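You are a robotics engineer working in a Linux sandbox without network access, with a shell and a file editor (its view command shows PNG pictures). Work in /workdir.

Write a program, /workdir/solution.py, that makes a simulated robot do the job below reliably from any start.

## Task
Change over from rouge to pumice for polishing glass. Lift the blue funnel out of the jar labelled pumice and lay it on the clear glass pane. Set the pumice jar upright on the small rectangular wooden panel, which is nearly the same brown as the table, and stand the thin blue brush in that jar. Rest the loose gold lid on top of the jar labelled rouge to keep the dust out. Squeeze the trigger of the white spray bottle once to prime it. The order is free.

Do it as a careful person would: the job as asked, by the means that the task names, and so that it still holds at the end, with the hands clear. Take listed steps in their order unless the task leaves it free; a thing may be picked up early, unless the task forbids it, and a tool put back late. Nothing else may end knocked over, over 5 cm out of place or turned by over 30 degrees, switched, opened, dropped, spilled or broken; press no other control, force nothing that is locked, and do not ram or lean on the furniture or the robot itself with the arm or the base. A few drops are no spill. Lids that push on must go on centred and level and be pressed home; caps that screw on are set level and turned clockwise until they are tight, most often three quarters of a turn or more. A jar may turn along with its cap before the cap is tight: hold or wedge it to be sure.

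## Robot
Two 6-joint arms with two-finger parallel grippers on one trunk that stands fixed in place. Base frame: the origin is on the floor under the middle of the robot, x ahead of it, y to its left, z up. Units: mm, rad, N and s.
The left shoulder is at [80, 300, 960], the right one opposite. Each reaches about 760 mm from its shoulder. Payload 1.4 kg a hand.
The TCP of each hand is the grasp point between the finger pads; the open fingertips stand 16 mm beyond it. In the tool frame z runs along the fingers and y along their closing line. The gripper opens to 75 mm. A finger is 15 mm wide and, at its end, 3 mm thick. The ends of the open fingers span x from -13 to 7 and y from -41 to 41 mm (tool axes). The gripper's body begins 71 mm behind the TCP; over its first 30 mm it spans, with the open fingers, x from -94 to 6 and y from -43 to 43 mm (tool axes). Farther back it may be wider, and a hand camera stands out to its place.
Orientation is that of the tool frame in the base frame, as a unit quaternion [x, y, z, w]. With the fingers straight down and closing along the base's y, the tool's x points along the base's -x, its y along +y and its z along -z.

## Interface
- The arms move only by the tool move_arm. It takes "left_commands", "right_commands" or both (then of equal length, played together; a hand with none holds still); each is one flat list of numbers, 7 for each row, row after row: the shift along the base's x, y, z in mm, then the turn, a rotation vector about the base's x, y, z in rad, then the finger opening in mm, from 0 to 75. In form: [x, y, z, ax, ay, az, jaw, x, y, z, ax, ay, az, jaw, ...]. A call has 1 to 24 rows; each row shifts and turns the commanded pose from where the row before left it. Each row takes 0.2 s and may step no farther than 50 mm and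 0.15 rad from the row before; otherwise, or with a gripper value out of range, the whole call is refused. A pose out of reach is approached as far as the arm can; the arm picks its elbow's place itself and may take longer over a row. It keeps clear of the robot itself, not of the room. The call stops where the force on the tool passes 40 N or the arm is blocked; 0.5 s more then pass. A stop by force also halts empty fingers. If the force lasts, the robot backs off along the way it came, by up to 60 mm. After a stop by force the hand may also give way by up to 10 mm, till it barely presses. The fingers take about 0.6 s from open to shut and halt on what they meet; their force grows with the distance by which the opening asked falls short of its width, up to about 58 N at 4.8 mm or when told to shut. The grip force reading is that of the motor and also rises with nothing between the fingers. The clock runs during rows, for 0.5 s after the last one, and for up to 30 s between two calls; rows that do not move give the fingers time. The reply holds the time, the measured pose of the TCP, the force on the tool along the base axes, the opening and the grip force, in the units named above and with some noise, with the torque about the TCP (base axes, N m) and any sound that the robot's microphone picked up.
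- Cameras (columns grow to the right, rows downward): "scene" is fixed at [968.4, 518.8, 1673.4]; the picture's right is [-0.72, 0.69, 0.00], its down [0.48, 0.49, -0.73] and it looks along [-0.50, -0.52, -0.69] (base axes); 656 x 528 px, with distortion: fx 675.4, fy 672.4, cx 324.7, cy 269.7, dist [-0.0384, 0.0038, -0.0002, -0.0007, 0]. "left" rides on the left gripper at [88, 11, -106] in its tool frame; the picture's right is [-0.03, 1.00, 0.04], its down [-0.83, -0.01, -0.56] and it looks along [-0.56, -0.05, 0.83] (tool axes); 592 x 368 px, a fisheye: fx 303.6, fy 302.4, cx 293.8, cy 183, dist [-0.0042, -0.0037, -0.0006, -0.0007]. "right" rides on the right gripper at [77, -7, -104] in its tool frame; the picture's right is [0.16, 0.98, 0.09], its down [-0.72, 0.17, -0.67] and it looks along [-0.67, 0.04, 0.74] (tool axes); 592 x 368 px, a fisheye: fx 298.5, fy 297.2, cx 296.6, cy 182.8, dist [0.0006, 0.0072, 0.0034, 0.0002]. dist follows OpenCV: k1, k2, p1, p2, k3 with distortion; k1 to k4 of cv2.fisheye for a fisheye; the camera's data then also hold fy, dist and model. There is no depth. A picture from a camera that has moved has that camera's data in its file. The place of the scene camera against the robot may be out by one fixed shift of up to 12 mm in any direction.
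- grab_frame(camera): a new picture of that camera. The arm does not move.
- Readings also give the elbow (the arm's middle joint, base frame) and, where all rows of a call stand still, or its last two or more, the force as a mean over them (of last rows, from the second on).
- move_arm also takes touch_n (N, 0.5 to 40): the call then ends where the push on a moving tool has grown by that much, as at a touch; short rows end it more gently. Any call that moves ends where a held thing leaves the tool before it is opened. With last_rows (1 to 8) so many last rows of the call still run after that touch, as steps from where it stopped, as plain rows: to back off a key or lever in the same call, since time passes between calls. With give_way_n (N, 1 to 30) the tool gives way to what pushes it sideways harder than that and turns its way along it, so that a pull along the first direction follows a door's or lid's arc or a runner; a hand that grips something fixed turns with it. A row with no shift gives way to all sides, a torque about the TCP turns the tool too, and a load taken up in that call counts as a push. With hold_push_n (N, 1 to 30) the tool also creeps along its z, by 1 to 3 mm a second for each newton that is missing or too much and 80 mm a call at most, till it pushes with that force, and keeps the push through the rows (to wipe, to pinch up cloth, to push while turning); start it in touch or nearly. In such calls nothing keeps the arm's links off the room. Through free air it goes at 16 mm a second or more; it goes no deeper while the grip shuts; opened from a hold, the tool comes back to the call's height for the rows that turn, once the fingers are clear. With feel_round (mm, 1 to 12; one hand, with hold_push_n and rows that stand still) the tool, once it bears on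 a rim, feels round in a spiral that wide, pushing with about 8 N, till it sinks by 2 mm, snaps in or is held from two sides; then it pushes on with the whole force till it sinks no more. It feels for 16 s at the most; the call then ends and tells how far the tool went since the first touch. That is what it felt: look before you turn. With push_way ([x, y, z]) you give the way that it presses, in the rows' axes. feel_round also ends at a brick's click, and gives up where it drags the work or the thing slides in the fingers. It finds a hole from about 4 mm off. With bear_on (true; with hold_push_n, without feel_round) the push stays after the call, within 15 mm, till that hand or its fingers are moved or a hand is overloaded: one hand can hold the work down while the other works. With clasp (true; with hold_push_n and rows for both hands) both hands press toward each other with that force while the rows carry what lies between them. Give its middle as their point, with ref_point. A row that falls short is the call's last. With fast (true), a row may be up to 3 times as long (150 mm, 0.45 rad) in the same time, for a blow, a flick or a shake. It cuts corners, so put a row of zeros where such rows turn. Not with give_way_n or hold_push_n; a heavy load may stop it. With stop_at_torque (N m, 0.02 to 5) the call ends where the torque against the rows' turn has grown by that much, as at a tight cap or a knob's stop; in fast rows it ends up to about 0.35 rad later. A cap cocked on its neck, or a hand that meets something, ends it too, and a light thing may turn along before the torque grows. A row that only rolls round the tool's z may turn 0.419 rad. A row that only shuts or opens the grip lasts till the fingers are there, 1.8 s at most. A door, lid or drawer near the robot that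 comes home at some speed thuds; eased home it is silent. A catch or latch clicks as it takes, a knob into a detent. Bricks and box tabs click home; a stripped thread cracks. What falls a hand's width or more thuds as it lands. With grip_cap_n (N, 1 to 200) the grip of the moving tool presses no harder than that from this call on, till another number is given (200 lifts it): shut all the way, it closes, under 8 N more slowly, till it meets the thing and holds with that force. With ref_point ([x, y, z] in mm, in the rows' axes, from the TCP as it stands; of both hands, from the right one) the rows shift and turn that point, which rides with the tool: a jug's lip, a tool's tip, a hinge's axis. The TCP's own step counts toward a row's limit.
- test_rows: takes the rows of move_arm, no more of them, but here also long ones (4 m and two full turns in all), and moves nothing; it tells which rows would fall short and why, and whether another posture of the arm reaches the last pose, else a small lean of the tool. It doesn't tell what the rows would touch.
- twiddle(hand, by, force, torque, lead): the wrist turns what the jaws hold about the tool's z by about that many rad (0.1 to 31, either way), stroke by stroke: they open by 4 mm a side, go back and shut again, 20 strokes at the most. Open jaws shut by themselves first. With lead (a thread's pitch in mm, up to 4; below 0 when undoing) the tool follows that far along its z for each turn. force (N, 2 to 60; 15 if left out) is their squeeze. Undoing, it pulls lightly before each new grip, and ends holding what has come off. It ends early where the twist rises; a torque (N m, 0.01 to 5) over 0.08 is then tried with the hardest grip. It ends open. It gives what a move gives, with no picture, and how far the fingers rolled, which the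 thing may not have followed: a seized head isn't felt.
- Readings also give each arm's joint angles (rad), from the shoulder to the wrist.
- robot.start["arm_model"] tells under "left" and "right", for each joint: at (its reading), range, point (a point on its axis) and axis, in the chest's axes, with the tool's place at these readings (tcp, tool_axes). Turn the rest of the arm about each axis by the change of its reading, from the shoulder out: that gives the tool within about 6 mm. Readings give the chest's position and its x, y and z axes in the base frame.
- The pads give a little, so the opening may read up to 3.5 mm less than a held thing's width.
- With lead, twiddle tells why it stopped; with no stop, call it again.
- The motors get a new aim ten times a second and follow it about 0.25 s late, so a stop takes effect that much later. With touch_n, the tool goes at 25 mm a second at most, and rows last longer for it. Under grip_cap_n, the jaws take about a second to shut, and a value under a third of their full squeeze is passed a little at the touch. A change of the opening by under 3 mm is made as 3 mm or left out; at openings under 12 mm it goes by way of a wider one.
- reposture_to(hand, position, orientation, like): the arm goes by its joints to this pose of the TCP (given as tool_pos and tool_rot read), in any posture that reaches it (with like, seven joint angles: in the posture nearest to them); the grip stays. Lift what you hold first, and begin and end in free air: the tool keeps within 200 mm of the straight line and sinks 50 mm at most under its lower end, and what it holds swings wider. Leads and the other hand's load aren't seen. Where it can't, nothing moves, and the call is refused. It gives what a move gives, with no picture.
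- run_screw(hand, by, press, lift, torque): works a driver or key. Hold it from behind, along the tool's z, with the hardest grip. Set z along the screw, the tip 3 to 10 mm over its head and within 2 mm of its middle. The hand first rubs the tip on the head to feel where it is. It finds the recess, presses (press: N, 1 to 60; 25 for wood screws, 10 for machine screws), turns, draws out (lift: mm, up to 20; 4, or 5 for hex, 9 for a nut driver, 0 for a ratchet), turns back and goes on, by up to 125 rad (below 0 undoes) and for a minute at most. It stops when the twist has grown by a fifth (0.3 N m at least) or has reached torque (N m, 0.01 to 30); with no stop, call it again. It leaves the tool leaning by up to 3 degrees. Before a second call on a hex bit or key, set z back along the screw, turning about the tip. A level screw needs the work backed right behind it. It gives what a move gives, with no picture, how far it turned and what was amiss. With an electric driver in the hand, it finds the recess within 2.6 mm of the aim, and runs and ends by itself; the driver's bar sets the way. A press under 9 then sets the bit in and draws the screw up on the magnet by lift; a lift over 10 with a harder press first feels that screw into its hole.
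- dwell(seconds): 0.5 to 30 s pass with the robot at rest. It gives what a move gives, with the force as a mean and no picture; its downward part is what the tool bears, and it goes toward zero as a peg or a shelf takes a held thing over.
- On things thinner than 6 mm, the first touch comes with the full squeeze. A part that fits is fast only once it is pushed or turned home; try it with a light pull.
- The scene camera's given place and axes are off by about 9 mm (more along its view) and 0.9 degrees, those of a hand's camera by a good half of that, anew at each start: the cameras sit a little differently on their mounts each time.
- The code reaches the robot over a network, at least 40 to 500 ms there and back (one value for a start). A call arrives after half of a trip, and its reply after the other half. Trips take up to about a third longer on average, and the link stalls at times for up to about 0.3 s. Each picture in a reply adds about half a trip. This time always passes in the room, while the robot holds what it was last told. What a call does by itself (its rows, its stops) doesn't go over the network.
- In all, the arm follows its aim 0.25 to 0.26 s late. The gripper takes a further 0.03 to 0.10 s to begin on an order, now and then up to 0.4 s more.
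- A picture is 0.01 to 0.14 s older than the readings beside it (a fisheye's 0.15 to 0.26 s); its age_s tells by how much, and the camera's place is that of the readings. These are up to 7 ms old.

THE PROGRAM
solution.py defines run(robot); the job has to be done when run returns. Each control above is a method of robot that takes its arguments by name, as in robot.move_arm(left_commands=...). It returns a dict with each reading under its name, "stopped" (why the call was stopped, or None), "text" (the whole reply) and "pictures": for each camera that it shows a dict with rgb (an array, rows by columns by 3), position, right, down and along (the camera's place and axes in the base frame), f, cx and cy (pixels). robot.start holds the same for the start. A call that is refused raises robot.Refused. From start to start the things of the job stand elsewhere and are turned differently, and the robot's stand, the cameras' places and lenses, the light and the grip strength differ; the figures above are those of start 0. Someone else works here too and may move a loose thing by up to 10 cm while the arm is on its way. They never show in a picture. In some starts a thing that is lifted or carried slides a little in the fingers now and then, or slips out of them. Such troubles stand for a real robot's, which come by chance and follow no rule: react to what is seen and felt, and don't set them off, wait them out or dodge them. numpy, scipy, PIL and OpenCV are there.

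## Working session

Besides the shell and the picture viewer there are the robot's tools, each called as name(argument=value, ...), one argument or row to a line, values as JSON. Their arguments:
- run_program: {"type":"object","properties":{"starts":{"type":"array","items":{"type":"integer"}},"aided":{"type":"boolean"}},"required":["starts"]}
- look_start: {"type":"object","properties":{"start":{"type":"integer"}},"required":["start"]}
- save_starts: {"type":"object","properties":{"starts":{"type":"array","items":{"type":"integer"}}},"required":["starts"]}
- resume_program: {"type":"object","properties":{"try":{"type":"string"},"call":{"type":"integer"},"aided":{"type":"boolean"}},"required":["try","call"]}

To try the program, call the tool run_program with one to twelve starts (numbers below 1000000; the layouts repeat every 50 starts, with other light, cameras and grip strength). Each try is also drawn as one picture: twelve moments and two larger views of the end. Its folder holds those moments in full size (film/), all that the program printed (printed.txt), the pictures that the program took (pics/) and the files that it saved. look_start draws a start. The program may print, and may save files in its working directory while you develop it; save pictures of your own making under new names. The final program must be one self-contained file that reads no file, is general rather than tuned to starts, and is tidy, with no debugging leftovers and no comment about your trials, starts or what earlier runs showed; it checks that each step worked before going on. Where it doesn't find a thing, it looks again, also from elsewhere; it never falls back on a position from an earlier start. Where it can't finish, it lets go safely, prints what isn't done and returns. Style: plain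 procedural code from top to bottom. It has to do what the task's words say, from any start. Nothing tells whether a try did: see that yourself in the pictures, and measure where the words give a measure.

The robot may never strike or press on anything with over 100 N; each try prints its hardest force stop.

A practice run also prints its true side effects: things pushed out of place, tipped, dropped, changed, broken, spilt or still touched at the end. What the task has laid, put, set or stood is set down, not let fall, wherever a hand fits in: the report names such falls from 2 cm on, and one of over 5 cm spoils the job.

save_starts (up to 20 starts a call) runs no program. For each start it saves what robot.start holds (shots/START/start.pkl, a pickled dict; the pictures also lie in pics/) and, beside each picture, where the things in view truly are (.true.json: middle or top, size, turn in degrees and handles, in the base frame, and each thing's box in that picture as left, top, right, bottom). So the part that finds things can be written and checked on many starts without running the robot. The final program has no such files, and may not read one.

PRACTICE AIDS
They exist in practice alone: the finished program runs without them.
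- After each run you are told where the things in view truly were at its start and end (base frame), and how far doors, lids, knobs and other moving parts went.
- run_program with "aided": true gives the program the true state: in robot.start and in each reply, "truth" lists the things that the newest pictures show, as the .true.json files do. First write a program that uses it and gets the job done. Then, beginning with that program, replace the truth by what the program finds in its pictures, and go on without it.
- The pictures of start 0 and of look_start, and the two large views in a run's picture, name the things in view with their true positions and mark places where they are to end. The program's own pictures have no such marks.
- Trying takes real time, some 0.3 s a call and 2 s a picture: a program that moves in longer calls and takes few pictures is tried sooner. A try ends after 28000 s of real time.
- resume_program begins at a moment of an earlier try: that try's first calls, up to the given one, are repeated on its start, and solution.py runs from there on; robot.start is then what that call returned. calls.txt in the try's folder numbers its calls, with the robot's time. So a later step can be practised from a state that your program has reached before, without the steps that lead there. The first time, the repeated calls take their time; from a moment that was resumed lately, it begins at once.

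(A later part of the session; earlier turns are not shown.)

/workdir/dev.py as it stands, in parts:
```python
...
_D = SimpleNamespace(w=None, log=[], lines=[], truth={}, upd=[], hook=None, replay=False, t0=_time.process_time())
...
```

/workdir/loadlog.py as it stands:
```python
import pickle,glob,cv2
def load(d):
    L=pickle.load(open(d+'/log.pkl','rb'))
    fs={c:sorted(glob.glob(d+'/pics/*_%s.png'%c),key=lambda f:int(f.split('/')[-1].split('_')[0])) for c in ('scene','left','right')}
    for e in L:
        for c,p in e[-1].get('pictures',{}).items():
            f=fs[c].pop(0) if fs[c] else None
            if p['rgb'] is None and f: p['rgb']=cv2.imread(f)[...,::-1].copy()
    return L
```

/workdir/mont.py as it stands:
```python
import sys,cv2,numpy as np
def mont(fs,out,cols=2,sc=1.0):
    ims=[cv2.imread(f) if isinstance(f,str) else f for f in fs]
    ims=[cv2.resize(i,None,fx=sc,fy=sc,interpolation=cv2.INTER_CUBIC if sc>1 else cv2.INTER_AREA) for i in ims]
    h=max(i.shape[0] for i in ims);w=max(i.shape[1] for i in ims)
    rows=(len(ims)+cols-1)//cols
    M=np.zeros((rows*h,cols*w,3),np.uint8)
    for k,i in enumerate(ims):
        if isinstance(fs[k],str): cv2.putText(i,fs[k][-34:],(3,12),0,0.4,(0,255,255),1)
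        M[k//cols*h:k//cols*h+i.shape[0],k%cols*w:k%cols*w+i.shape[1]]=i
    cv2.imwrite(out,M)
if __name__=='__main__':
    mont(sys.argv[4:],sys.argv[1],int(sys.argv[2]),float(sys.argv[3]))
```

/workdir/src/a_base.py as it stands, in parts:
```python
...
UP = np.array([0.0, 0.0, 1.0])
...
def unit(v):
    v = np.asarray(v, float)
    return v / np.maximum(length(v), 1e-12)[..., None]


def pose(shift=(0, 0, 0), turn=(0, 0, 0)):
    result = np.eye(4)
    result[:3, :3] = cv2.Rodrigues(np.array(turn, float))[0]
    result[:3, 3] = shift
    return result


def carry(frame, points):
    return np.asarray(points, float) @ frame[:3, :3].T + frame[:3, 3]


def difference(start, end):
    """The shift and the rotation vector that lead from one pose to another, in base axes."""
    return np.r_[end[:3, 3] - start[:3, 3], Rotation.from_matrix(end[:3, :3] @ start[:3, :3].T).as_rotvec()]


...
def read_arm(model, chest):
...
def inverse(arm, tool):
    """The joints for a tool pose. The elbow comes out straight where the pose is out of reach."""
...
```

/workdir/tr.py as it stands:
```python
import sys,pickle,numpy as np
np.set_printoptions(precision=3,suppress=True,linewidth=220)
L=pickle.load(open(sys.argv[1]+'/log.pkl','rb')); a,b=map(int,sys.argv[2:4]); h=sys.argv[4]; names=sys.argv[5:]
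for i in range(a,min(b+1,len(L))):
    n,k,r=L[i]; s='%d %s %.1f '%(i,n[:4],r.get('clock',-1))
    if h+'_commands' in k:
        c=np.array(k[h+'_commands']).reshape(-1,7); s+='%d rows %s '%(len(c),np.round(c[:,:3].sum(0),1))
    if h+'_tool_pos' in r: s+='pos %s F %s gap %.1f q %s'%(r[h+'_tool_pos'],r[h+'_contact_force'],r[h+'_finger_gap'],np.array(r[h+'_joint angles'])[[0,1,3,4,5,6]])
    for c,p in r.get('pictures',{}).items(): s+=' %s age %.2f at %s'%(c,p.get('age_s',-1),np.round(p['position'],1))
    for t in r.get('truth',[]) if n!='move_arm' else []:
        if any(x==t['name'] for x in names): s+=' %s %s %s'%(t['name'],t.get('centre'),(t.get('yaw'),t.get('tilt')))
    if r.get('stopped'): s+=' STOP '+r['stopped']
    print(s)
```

```bash
cd /workdir; cat > bl.py <<'E'
import pickle,numpy as np,glob
exec(open('src/a_base.py').read())
np.set_printoptions(precision=1,suppress=True,linewidth=220,floatmode='fixed',sign=' ')
s=pickle.load(open('runs/009_start6/log.pkl','rb'))[0][2]
arm=read_arm(s['arm_model']['right'],np.array(s['chest position']))
rd=lambda r: pose(r['right_tool_pos'], Rotation.from_quat(r['right_tool_rot']).as_rotvec())
L=pickle.load(open('runs/011_start6/ex.pkl','rb')); q0=L[0][1]
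for j,q,r,p in L:
    T=rd(r); qm=inverse(arm,T); lid=[t for t in p['truth'] if t['name']=='lid'][0]['centre']
    d=pose(turn=-qm[0]*UP)[:3,:3]@(lid-carry(T,[4,0,10]))
    print(j,'cmd %5.1f'%((q-q0)[j]*1000),'meas',np.round((qm-q0)*1000).astype(int),'err',np.round((q-qm)*1000).astype(int),'d',d)
E
python3 bl.py
```

```text
0 cmd   0.0 meas [ 1 -3 -8  2 -1  2] err [-1  3  8 -2  1 -2] d [ 3.1  3.0 -0.8]
0 cmd   5.0 meas [ 4 -3 -9  1 -3  4] err [ 1  3  9 -1  3 -4] d [ 2.5  3.6 -0.2]
0 cmd   0.0 meas [  3  -4 -10   3  -3   4] err [-3  4 10 -3  3 -4] d [ 2.7  4.4 -0.7]
0 cmd  -5.0 meas [-1 -7 -5 -1 -1  1] err [-4  7  5  1  1 -1] d [ 2.6  5.8 -0.8]
0 cmd -10.0 meas [ -3  -3 -10   3  -5   4] err [-7  3 10 -3  5 -4] d [ 2.8  5.2 -0.4]
0 cmd -15.0 meas [-11  -6  -7   0  -3   1] err [-4  6  7  0  3 -1] d [ 3.0  5.5 -0.9]
0 cmd -30.0 meas [-26  -5 -11   4  -5   2] err [-4  5 11 -4  5 -2] d [ 2.8  5.2 -0.3]
0 cmd -25.0 meas [-23  -3 -15   7  -6   3] err [-2  3 15 -7  6 -3] d [ 2.6  3.6 -0.6]
0 cmd -20.0 meas [-22  -2 -18  10  -4   2] err [  2   2  18 -10   4  -2] d [ 2.9  3.1 -0.9]
0 cmd -15.0 meas [-19  -3 -17  10  -5   2] err [  4   3  17 -10   5  -2] d [ 2.4  3.0 -0.9]
0 cmd -10.0 meas [-14  -2 -18  10  -4   1] err [  4   2  18 -10   4  -1] d [ 2.7  2.3 -0.8]
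0 cmd -15.0 meas [-17  -3 -16   9  -3   1] err [ 2  3 16 -9  3 -1] d [ 2.8  3.5 -0.7]
1 cmd  30.0 meas [-15   1  -3   2  -4   1] err [ 0 29  3 -2  4 -1] d [ 2.4  2.9 -0.2]
1 cmd  40.0 meas [-16   9   9  -5  -3   1] err [ 1 31 -9  5  3 -1] d [ 2.5  3.1 -0.5]
1 cmd  30.0 meas [-15   8   6  -4  -4   2] err [ 0 22 -6  4  4 -2] d [ 2.3  2.6 -1.5]
1 cmd  20.0 meas [-15   6   8  -8  -4   3] err [ 0 14 -8  8  4 -3] d [ 1.8  3.1 -1.2]
1 cmd  10.0 meas [-15   7   3  -1  -6   1] err [ 0  3 -3  1  6 -1] d [ 2.3  3.1 -0.9]
1 cmd   0.0 meas [-14  -1  -1   0  -5   1] err [-1  1  1  0  5 -1] d [ 2.3  2.8 -0.6]
1 cmd -30.0 meas [-14 -38   4  -5  -6   2] err [-1  8 -4  5  6 -2] d [ 2.2  3.3 -0.6]
1 cmd -20.0 meas [-16 -35   0  -1  -3   2] err [ 1 15  0  1  3 -2] d [ 2.2  3.6 -0.4]
1 cmd -10.0 meas [-14 -34   3  -4  -5   2] err [-1 24 -3  4  5 -2] d [ 2.0  3.2  0.2]
1 cmd   0.0 meas [-14 -33   4  -4  -4   0] err [-1 33 -4  4  4  0] d [ 2.2  3.3 -0.1]
1 cmd  10.0 meas [-14 -15  -7   5  -3   2] err [-1 25  7 -5  3 -2] d [ 2.6  3.6 -0.5]
1 cmd   0.0 meas [-15 -16 -10   8  -3   1] err [ 0 16 10 -8  3 -1] d [ 2.8  3.9 -0.0]
2 cmd  30.0 meas [-13 -19  18   3  -3   3] err [-2 19 12 -3  3 -3] d [ 2.4  2.4 -0.7]
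2 cmd  40.0 meas [-15 -20  45  -5  -4   2] err [ 0 20 -5  5  4 -2] d [ 2.2  4.3 -1.4]
2 cmd  30.0 meas [-14 -17  24   8  -3   1] err [-1 17  6 -8  3 -1] d [ 2.5  3.4 -0.4]
2 cmd  20.0 meas [-14 -22  34  -9  -5   2] err [ -1  22 -14   9   5  -2] d [ 2.5  3.8 -0.7]
2 cmd  10.0 meas [-14 -20  29  -7  -3   3] err [ -1  20 -19   7   3  -3] d [ 2.2  3.5 -0.4]
2 cmd   0.0 meas [-14 -21  11  -6  -3   2] err [ -1  21 -11   6   3  -2] d [ 2.3  3.7 -0.6]
2 cmd -30.0 meas [-13 -22 -12  -4  -4   1] err [ -2  22 -18   4   4  -1] d [ 2.7  2.5 -0.7]
2 cmd -20.0 meas [-15 -21 -16  -2  -3   2] err [ 0 21 -4  2  3 -2] d [ 2.6  3.2 -0.1]
2 cmd -10.0 meas [-16 -21  -2  -8  -4   1] err [ 1 21 -8  8  4 -1] d [ 2.5  3.9  0.1]
2 cmd   0.0 meas [-14 -21   5  -7  -4   3] err [-1 21 -5  7  4 -3] d [ 2.9  3.5 -0.3]
2 cmd  10.0 meas [-14 -21   5  -3  -3   1] err [-1 21  5  3  3 -1] d [ 3.0  3.7 -0.0]
2 cmd   0.0 meas [-14 -16 -11   9  -3   1] err [-1 16 11 -9  3 -1] d [ 2.5  2.7 -0.2]
3 cmd  45.0 meas [-16 -20  -2  41  -4   1] err [ 1 20  2  4  4 -1] d [ 1.9  4.5 -0.6]
3 cmd  60.0 meas [-16 -19  -3  62  -3   0] err [ 1 19  3 -2  3  0] d [ 2.6  3.5 -1.1]
3 cmd  45.0 meas [-13 -20  -2  47  -6   1] err [-2 20  2 -2  6 -1] d [ 2.2  2.9 -1.0]
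3 cmd  30.0 meas [-14 -20  -4  33  -6   2] err [-1 20  4 -3  6 -2] d [ 2.4  3.1 -0.8]
3 cmd  15.0 meas [-16 -17  -8  26  -2   0] err [  1  17   8 -11   2   0] d [ 2.2  3.9 -0.6]
3 cmd   0.0 meas [-15 -19  -5  11  -2   1] err [  0  19   5 -11   2  -1] d [ 2.4  3.4 -0.0]
3 cmd -45.0 meas [-13 -21  -1 -38  -4   2] err [-2 21  1 -7  4 -2] d [ 3.1  3.7 -0.4]
3 cmd -30.0 meas [-15 -19  -4 -29  -5   3] err [ 0 19  4 -1  5 -3] d [ 2.5  4.3 -0.4]
3 cmd -15.0 meas [-13 -23   5 -31  -5   3] err [-2 23 -5 16  5 -3] d [ 2.7  3.6  0.3]
3 cmd   0.0 meas [-13 -19  -2  -3  -4   2] err [-2 19  2  3  4 -2] d [ 2.6  3.2 -0.7]
3 cmd  15.0 meas [-13 -19   4   3  -3   3] err [-2 19 -4 12  3 -3] d [ 2.2  3.6 -0.1]
3 cmd   0.0 meas [-15 -16 -10   7  -3   1] err [ 0 16 10 -7  3 -1] d [ 2.6  3.9  0.3]
4 cmd  45.0 meas [-14 -20  -2   1  36   3] err [-1 20  2 -1  9 -3] d [ 2.4  3.1  0.1]
4 cmd  60.0 meas [-14 -18  -6   3  51   3] err [-1 18  6 -3  9 -3] d [ 2.1  3.6 -0.1]
4 cmd  45.0 meas [-14 -18  -6   2  45   1] err [-1 18  6 -2  0 -1] d [ 2.6  3.4 -0.3]
4 cmd  30.0 meas [-14 -19  -5   2  36   1] err [-1 19  5 -2 -6 -1] d [ 2.5  3.9 -0.0]
4 cmd  15.0 meas [-15 -15 -13   9  22   3] err [ 0 15 13 -9 -7 -3] d [ 2.6  3.8 -0.5]
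4 cmd   0.0 meas [-15 -15 -13   7   3   2] err [ 0 15 13 -7 -3 -2] d [ 2.3  3.8 -0.5]
4 cmd -45.0 meas [-14 -20   7 -11 -46   3] err [-1 20 -7 11  1 -3] d [ 2.8  4.3 -0.9]
4 cmd -30.0 meas [-13 -15  -4  -1 -41   1] err [-2 15  4  1 11 -1] d [ 2.9  3.2 -0.4]
4 cmd -15.0 meas [-14 -14  -5   1 -24   2] err [-1 14  5 -1  9 -2] d [ 1.8  4.0  0.2]
4 cmd   0.0 meas [-14 -17  -2  -1 -12   3] err [-1 17  2  1 12 -3] d [ 2.7  3.8 -0.3]
4 cmd  15.0 meas [-14 -15  -4   3   3   3] err [-1 15  4 -3 12 -3] d [ 2.7  3.5 -0.2]
4 cmd   0.0 meas [-13 -16  -5   3  -3   2] err [-2 16  5 -3  3 -2] d [ 2.5  3.3  0.1]
5 cmd  45.0 meas [-14 -16 -12   6  -3  41] err [-1 16 12 -6  3  4] d [ 2.6  3.8 -0.7]
5 cmd  60.0 meas [-14 -18  -7  -2  -4  58] err [-1 18  7  2  4  2] d [ 2.9  3.7 -0.5]
5 cmd  45.0 meas [-15 -15 -12   2  -2  53] err [ 0 15 12 -2  2 -8] d [ 2.9  4.1 -0.4]
5 cmd  30.0 meas [-14 -17 -10   4  -5  37] err [-1 17 10 -4  5 -7] d [ 2.5  3.9  0.2]
5 cmd  15.0 meas [-15 -17  -7  -1  -5  23] err [ 0 17  7  1  5 -8] d [ 2.5  4.1 -0.1]
5 cmd   0.0 meas [-14 -17  -6  -2  -6  10] err [ -1  17   6   2   6 -10] d [ 2.5  4.1 -0.7]
5 cmd -45.0 meas [-15 -14 -14   5  -4 -37] err [ 0 14 14 -5  4 -8] d [ 2.9  4.3 -0.8]
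5 cmd -30.0 meas [-13 -14 -15   6  -6 -30] err [-2 14 15 -6  6  0] d [ 3.0  3.7 -0.8]
5 cmd -15.0 meas [-14 -14 -15   6  -5 -16] err [-1 14 15 -6  5  1] d [ 2.2  3.7 -0.4]
5 cmd   0.0 meas [-14 -15 -12   1  -3  -1] err [-1 15 12 -1  3  1] d [ 2.6  3.3 -0.8]
5 cmd  15.0 meas [-13 -16 -11   2  -5  14] err [-2 16 11 -2  5  1] d [ 2.4  3.5 -0.6]
5 cmd   0.0 meas [-16 -16 -11   2  -4  10] err [  1  16  11  -2   4 -10] d [ 2.4  4.6 -0.5]
```

```bash
cd /workdir; python3 - <<'E'
from loadlog import load
from mont import mont
import numpy as np
exec(open('src/a_base.py').read())
L=load('runs/009_start6')
mont([L[i][2]['pictures']['right']['rgb'][::-1,::-1,::-1][160:330,190:360].copy() for i in (36,39,49)],'v/a.png',3,3)
rd=lambda r: pose(r['right_tool_pos'], Rotation.from_quat(r['right_tool_rot']).as_rotvec())
def cam(d):
    c=pose(d['position']); c[:3,:3]=np.c_[d['right'],d['down'],d['along']]; return c
M=np.linalg.inv(rd(L[0][2]))@cam(L[0][2]['pictures']['right'])
for i in (36,39,49): print(np.round((cam(L[i][2]['pictures']['right'])@np.linalg.inv(M))[:3,3],1), L[i-1][2]['right_tool_pos'],[t for t in L[i][2]['truth'] if t['name']=='lid'])
E
```

```text
[ 574.7 -153.8 1002.6] [574.6, -153.9, 1002.7] [{'name': 'lid', 'centre': [579.0, -153.0, 994.0], 'size': [47.0, 47.0, 15.0], 'yaw': -104.0, 'tilt': 0, 'foot_top_z': [986.0, 1002.0]}]
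[ 574.3 -148.8  988.1] [573.9, -148.9, 988.5] [{'name': 'lid', 'centre': [576.0, -146.0, 981.0], 'size': [47.0, 47.0, 15.0], 'yaw': -103.0, 'tilt': 1, 'foot_top_z': [973.0, 989.0]}]
[ 575.1 -151.   987.6] [574.9, -151.5, 987.5] [{'name': 'lid', 'centre': [583.0, -152.0, 976.0], 'size': [47.0, 47.0, 15.0], 'yaw': -104.0, 'tilt': 1, 'foot_top_z': [968.0, 984.0]}]
```

View /workdir/v/a.png

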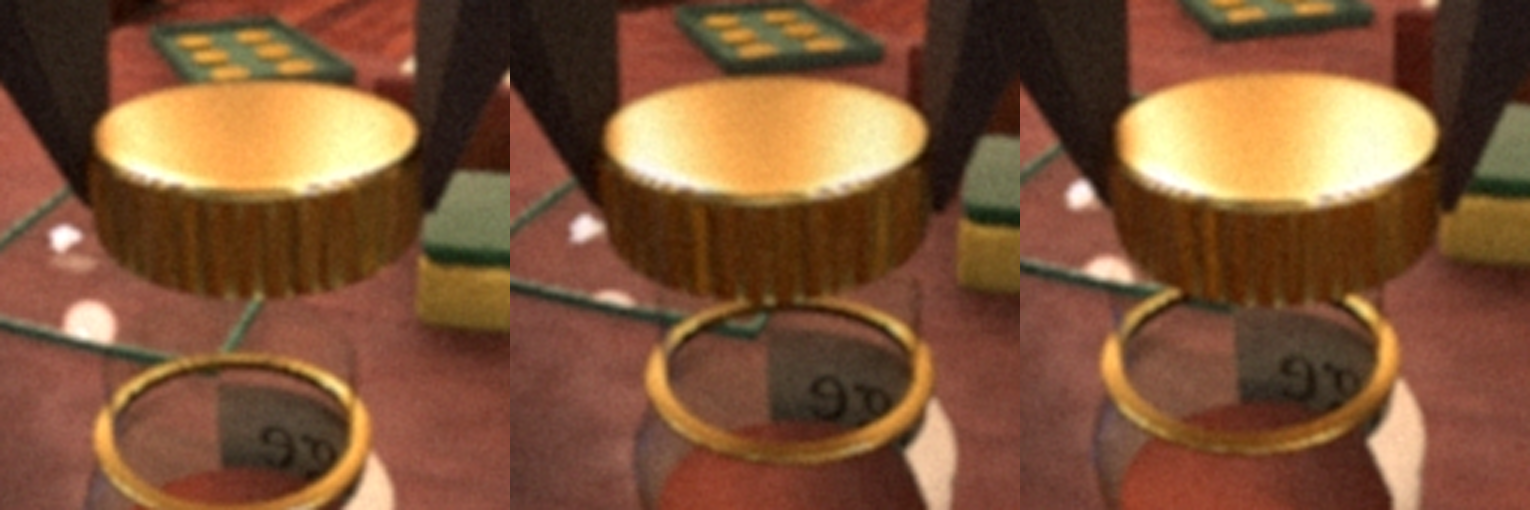

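```bash
cd /workdir; cat > bl2.py <<'E'
import pickle,numpy as np,glob,sys
exec(open('src/a_base.py').read())
np.set_printoptions(precision=1,suppress=True,linewidth=220,floatmode='fixed',sign=' ')
L=pickle.load(open(sys.argv[1]+'/log.pkl','rb')); s=L[0][2]
arm=read_arm(s['arm_model']['right'],np.array(s['chest position'])); m=s['arm_model']['right']
rd=lambda r: pose(r['right_tool_pos'], Rotation.from_quat(r['right_tool_rot']).as_rotvec())
def fk(q):
    T=pose(s['chest position'])
    for p,a,d in zip(m['point'],m['axis'],np.array(q)-m['at']): T=T@pose(p,unit(a)*d)@pose(-np.array(p))
    t=pose(m['tcp']); t[:3,:3]=np.array(m['tool_axes']).T
    return T@t
print(arm)
for i,(n,k,r) in enumerate(L[:60]):
    if n=='move_arm' and 'right_commands' in k and i>25:
        q=np.array(r['right_joint angles']); print(i,difference(fk(q),rd(r))*[1,1,1,1e3,1e3,1e3],(inverse(arm,rd(r))[:4]-q[[0,1,3,4]])*1e3,r['chest position'])
E
python3 bl2.py runs/009_start6
```

```text
namespace(base=array([  59.9, -300.2,  959.8]), links=array([ 264.0,  252.3,   73.9]), offset=np.float64(19.999999900000006), wrist=array([ -44.0,   -0.0, -166.3]), low=array([-2.6, -1.5,  0.1, -1.3, -1.5, -2.0]), high=array([ 3.0,  2.0,  2.8,  1.8,  1.5,  2.0]))
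26 [-0.1  0.1 -0.2 -0.5  3.1 -0.7] [   0.5    1.9 -242.9  243.9] [-0.1, -0.2, 959.8]
27 [-0.3  0.1 -0.3 -0.3  1.8  2.0] [   0.1    0.6 -240.4  241.4] [-0.1, -0.2, 959.8]
28 [ 0.2  0.1 -0.0 -0.3  0.9  1.0] [   0.3    1.5 -242.2  241.5] [-0.1, -0.2, 959.8]
29 [ 0.0 -0.4  0.4 -0.8 -1.1 -0.2] [  -0.7   -1.4 -240.0  240.3] [-0.1, -0.2, 959.8]
30 [ 0.0 -0.2 -0.3 -0.9  0.9 -0.2] [  -0.2    1.0 -240.7  240.5] [-0.1, -0.2, 959.8]
31 [ 0.2  0.1  0.7  1.1 -0.3  0.5] [  -0.4   -0.6 -242.3  242.4] [-0.1, -0.2, 959.8]
32 [-0.1  0.2 -0.4  0.5  0.1  0.0] [   0.3    0.2 -238.8  238.5] [-0.1, -0.2, 959.8]
33 [-0.2  0.1  0.0 -0.6  1.0 -0.6] [   0.8    0.0 -240.7  241.5] [-0.1, -0.2, 959.8]
34 [-0.1  0.2  0.1 -0.1  1.8 -0.1] [   0.4    2.8 -246.2  245.1] [-0.1, -0.2, 959.8]
35 [ 0.3  0.4  1.0  1.6 -2.2  2.3] [   0.1    1.4 -246.4  242.2] [-0.1, -0.2, 959.8]
37 [ 0.4  0.8 -0.0 -0.1 -1.3  0.6] [   1.4    2.3 -244.1  240.4] [-0.1, -0.2, 959.8]
38 [ 0.2  0.2 -0.2  0.9  0.1  0.1] [  -0.0    0.8 -240.9  239.8] [-0.1, -0.2, 959.8]
40 [-0.3  0.7  0.2  0.1  2.9  1.5] [   1.2    9.0 -259.3  252.8] [-0.1, -0.2, 959.8]
41 [ 0.0  0.7 -0.1  0.3  0.9 -1.2] [   1.2    6.1 -251.9  246.4] [-0.1, -0.2, 959.8]
42 [ 0.2  0.4  0.2 -0.5  1.9  2.2] [   0.6   32.0 -305.5  275.3] [-0.1, -0.2, 959.8]
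43 [ 0.5  0.1  0.2  0.1  1.3 -1.8] [   0.0   20.8 -282.4  262.6] [-0.1, -0.2, 959.8]
44 [ 0.2 -0.1 -0.3 -0.1  1.2 -0.1] [  -0.4    6.2 -251.5  246.3] [-0.1, -0.2, 959.8]
45 [ 0.1  0.1  0.0  0.9  1.5 -0.2] [  -0.2    9.1 -258.5  250.5] [-0.1, -0.2, 959.8]
46 [ 0.1  0.2 -0.1 -0.8 -0.1 -1.4] [   0.7    2.2 -244.3  242.0] [-0.1, -0.2, 959.8]
47 [-0.1  0.2  0.6  1.2  0.4 -2.2] [   0.3    5.3 -253.3  247.9] [-0.1, -0.2, 959.8]
48 [ 0.1  0.4  0.1  0.1  0.3  2.2] [   0.5    6.3 -253.3  247.1] [-0.1, -0.2, 959.8]
```

```bash
cd /workdir; python3 - <<'E'
import pickle,glob,cv2
from mont import mont
L=pickle.load(open('runs/011_start6/ex.pkl','rb'))
print([[t for t in p['truth'] if t['name']=='lid'][0]['tilt'] for j,q,r,p in L])
fs=[f for f in sorted(glob.glob('runs/008_start3/pics/*left.png'))]
print([f[-12:-9] for f in fs])
ims=[cv2.imread(f)[::-1,::-1][120:368,150:430].copy() for f in fs[9:15]]+[cv2.imread('runs/008_start6/pics/%s_right.png'%n)[::-1,::-1][120:368,150:430].copy() for n in ('049','052','063','071','108')]
mont(ims,'v/a.png',6,1)
E
```

```text
[2, 2, 2, 2, 2, 2, 2, 2, 2, 2, 2, 2, 1, 1, 1, 1, 1, 1, 3, 3, 3, 3, 2, 2, 1, 1, 1, 1, 1, 2, 3, 3, 3, 3, 2, 2, 1, 1, 1, 1, 1, 2, 5, 4, 4, 3, 2, 2, 3, 3, 3, 3, 3, 2, 3, 3, 3, 3, 2, 2, 3, 3, 3, 3, 3, 3, 3, 3, 3, 3, 3, 3]
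['000', '004', '007', '015', '027', '031', '034', '056', '058', '073', '076', '108', '112', '114', '133', '140', '143', '151', '154']
```

View /workdir/v/a.png

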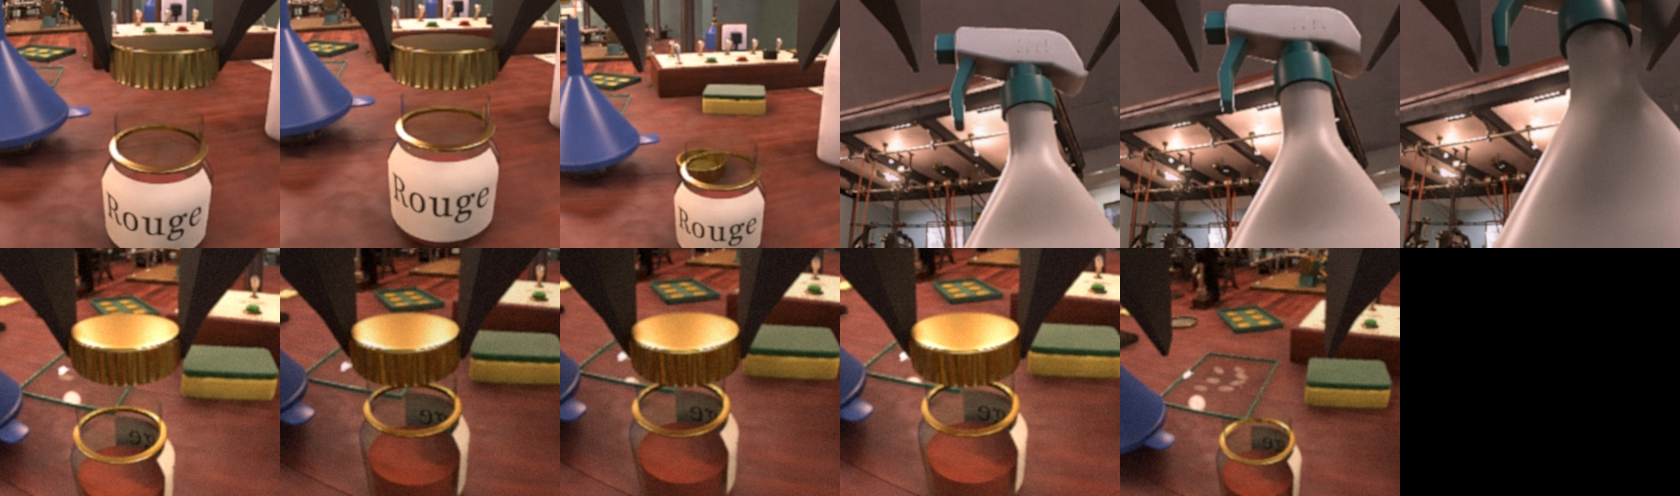

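```bash
cd /workdir
python3 - <<'E'
import json,glob,collections
S=collections.defaultdict(list)
for s in range(20):
    d={}
    for f in glob.glob('shots/%d/pics/*.true.json'%s):
        j=json.load(open(f)); j=j if isinstance(j,list) else j.get('things',j)
        for t in j:
            if 'size' in t: d[t['name']]=tuple(int(x) for x in t['size'])
    for n in ('lid','jar of rouge','jar of pumice','funnel','art brush','spray bottle','spare glass pane','spare floor panel'):
        if n in d: S[n].append(d[n])
for n in S: print(n,dict(collections.Counter(S[n])))
E
python3 tr.py runs/009_start0 71 79 right "spray bottle" "spray bottle trigger" | cut -c1-190
```

```text
lid {(47, 47, 15): 20}
jar of rouge {(56, 56, 78): 20}
jar of pumice {(56, 56, 78): 20}
funnel {(135, 115, 125): 20}
art brush {(225, 9, 10): 20}
spray bottle {(111, 58, 270): 20}
spare glass pane {(150, 110, 5): 20}
spare floor panel {(130, 85, 10): 20}
71 move 146.9 1 rows [ 8.9 -4.3 -0.5] pos [625.2, -292.1, 1071.0] F [-5.7, -0.9, -0.5] gap 74.6 q [ 0.195  0.367  1.773 -0.52   2.238  0.024]
72 grab -1.0  right age 0.18 at [ 527.7 -249.2  996.8] spray bottle trigger [631.0, -277.0, 1105.0] (None, None) spray bottle [613.0, -309.0, 1015.0] (-116.0, 1)
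73 move 150.0 6 rows [0. 0. 0.] pos [624.8, -295.4, 1069.4] F [-2.9, -0.3, 0.1] gap 52.8 q [ 0.192  0.368  1.772 -0.513  2.246  0.01 ]
74 grab -1.0  right age 0.20 at [ 526.5 -252.3  996.2] spray bottle trigger [627.0, -282.0, 1105.0] (None, None) spray bottle [613.0, -307.0, 1015.0] (-116.0, 1)
75 move 152.2 4 rows [0. 0. 0.] pos [625.7, -292.9, 1069.6] F [-3.2, -1.0, -0.6] gap 74.9 q [ 0.194  0.368  1.772 -0.515  2.236  0.019]
76 grab -1.0  right age 0.18 at [ 527.5 -250.1  996.1] spray bottle trigger [622.0, -276.0, 1105.0] (None, None) spray bottle [609.0, -310.0, 1015.0] (-109.0, 1)
77 move 154.1 4 rows [-53.9  26.8  -1.4] pos [577.1, -266.3, 1063.2] F [6.1, 0.6, -0.4] gap 74.9 q [ 0.288  0.234  1.981 -0.59   2.339  0.031]
78 move 155.1 1 rows [-5.4 -0.7  5.4] pos [571.2, -267.8, 1069.4] F [7.4, 2.2, -0.2] gap 74.9 q [ 0.288  0.206  2.002 -0.599  2.335  0.03 ]
79 grab -1.0  right age 0.20 at [ 474.9 -224.2  993.7] spray bottle trigger [618.0, -275.0, 1105.0] (None, None) spray bottle [607.0, -309.0, 1015.0] (-109.0, 0)
```

```bash
cd /workdir; python3 - <<'E'
from loadlog import load
from mont import mont
ims=[]
for d,cs in (('009_start0',(72,74,76)),('009_start3',(88,90,92))):
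    L=load('runs/'+d)
    ims+=[list(L[i][2]['pictures'].values())[0]['rgb'][::-1,::-1,::-1][30:260,150:430].copy() for i in cs]
mont(ims,'v/a.png',6,1)
E
python3 tr.py runs/009_start3 86 95 left "spray bottle" "spray bottle trigger" | grep grab | cut -c50-190
```

```text
8.3] spray bottle trigger [529.0, 17.0, 1113.0] (None, None) spray bottle [540.0, -18.0, 1023.0] (-71.0, 1)
6.3] spray bottle trigger [529.0, 10.0, 1113.0] (None, None) spray bottle [538.0, -17.0, 1023.0] (-72.0, 0)
6.7] spray bottle trigger [526.0, 14.0, 1113.0] (None, None) spray bottle [538.0, -20.0, 1023.0] (-68.0, 1)
5.6] spray bottle trigger [524.0, 13.0, 1113.0] (None, None) spray bottle [537.0, -21.0, 1023.0] (-68.0, 0)
```

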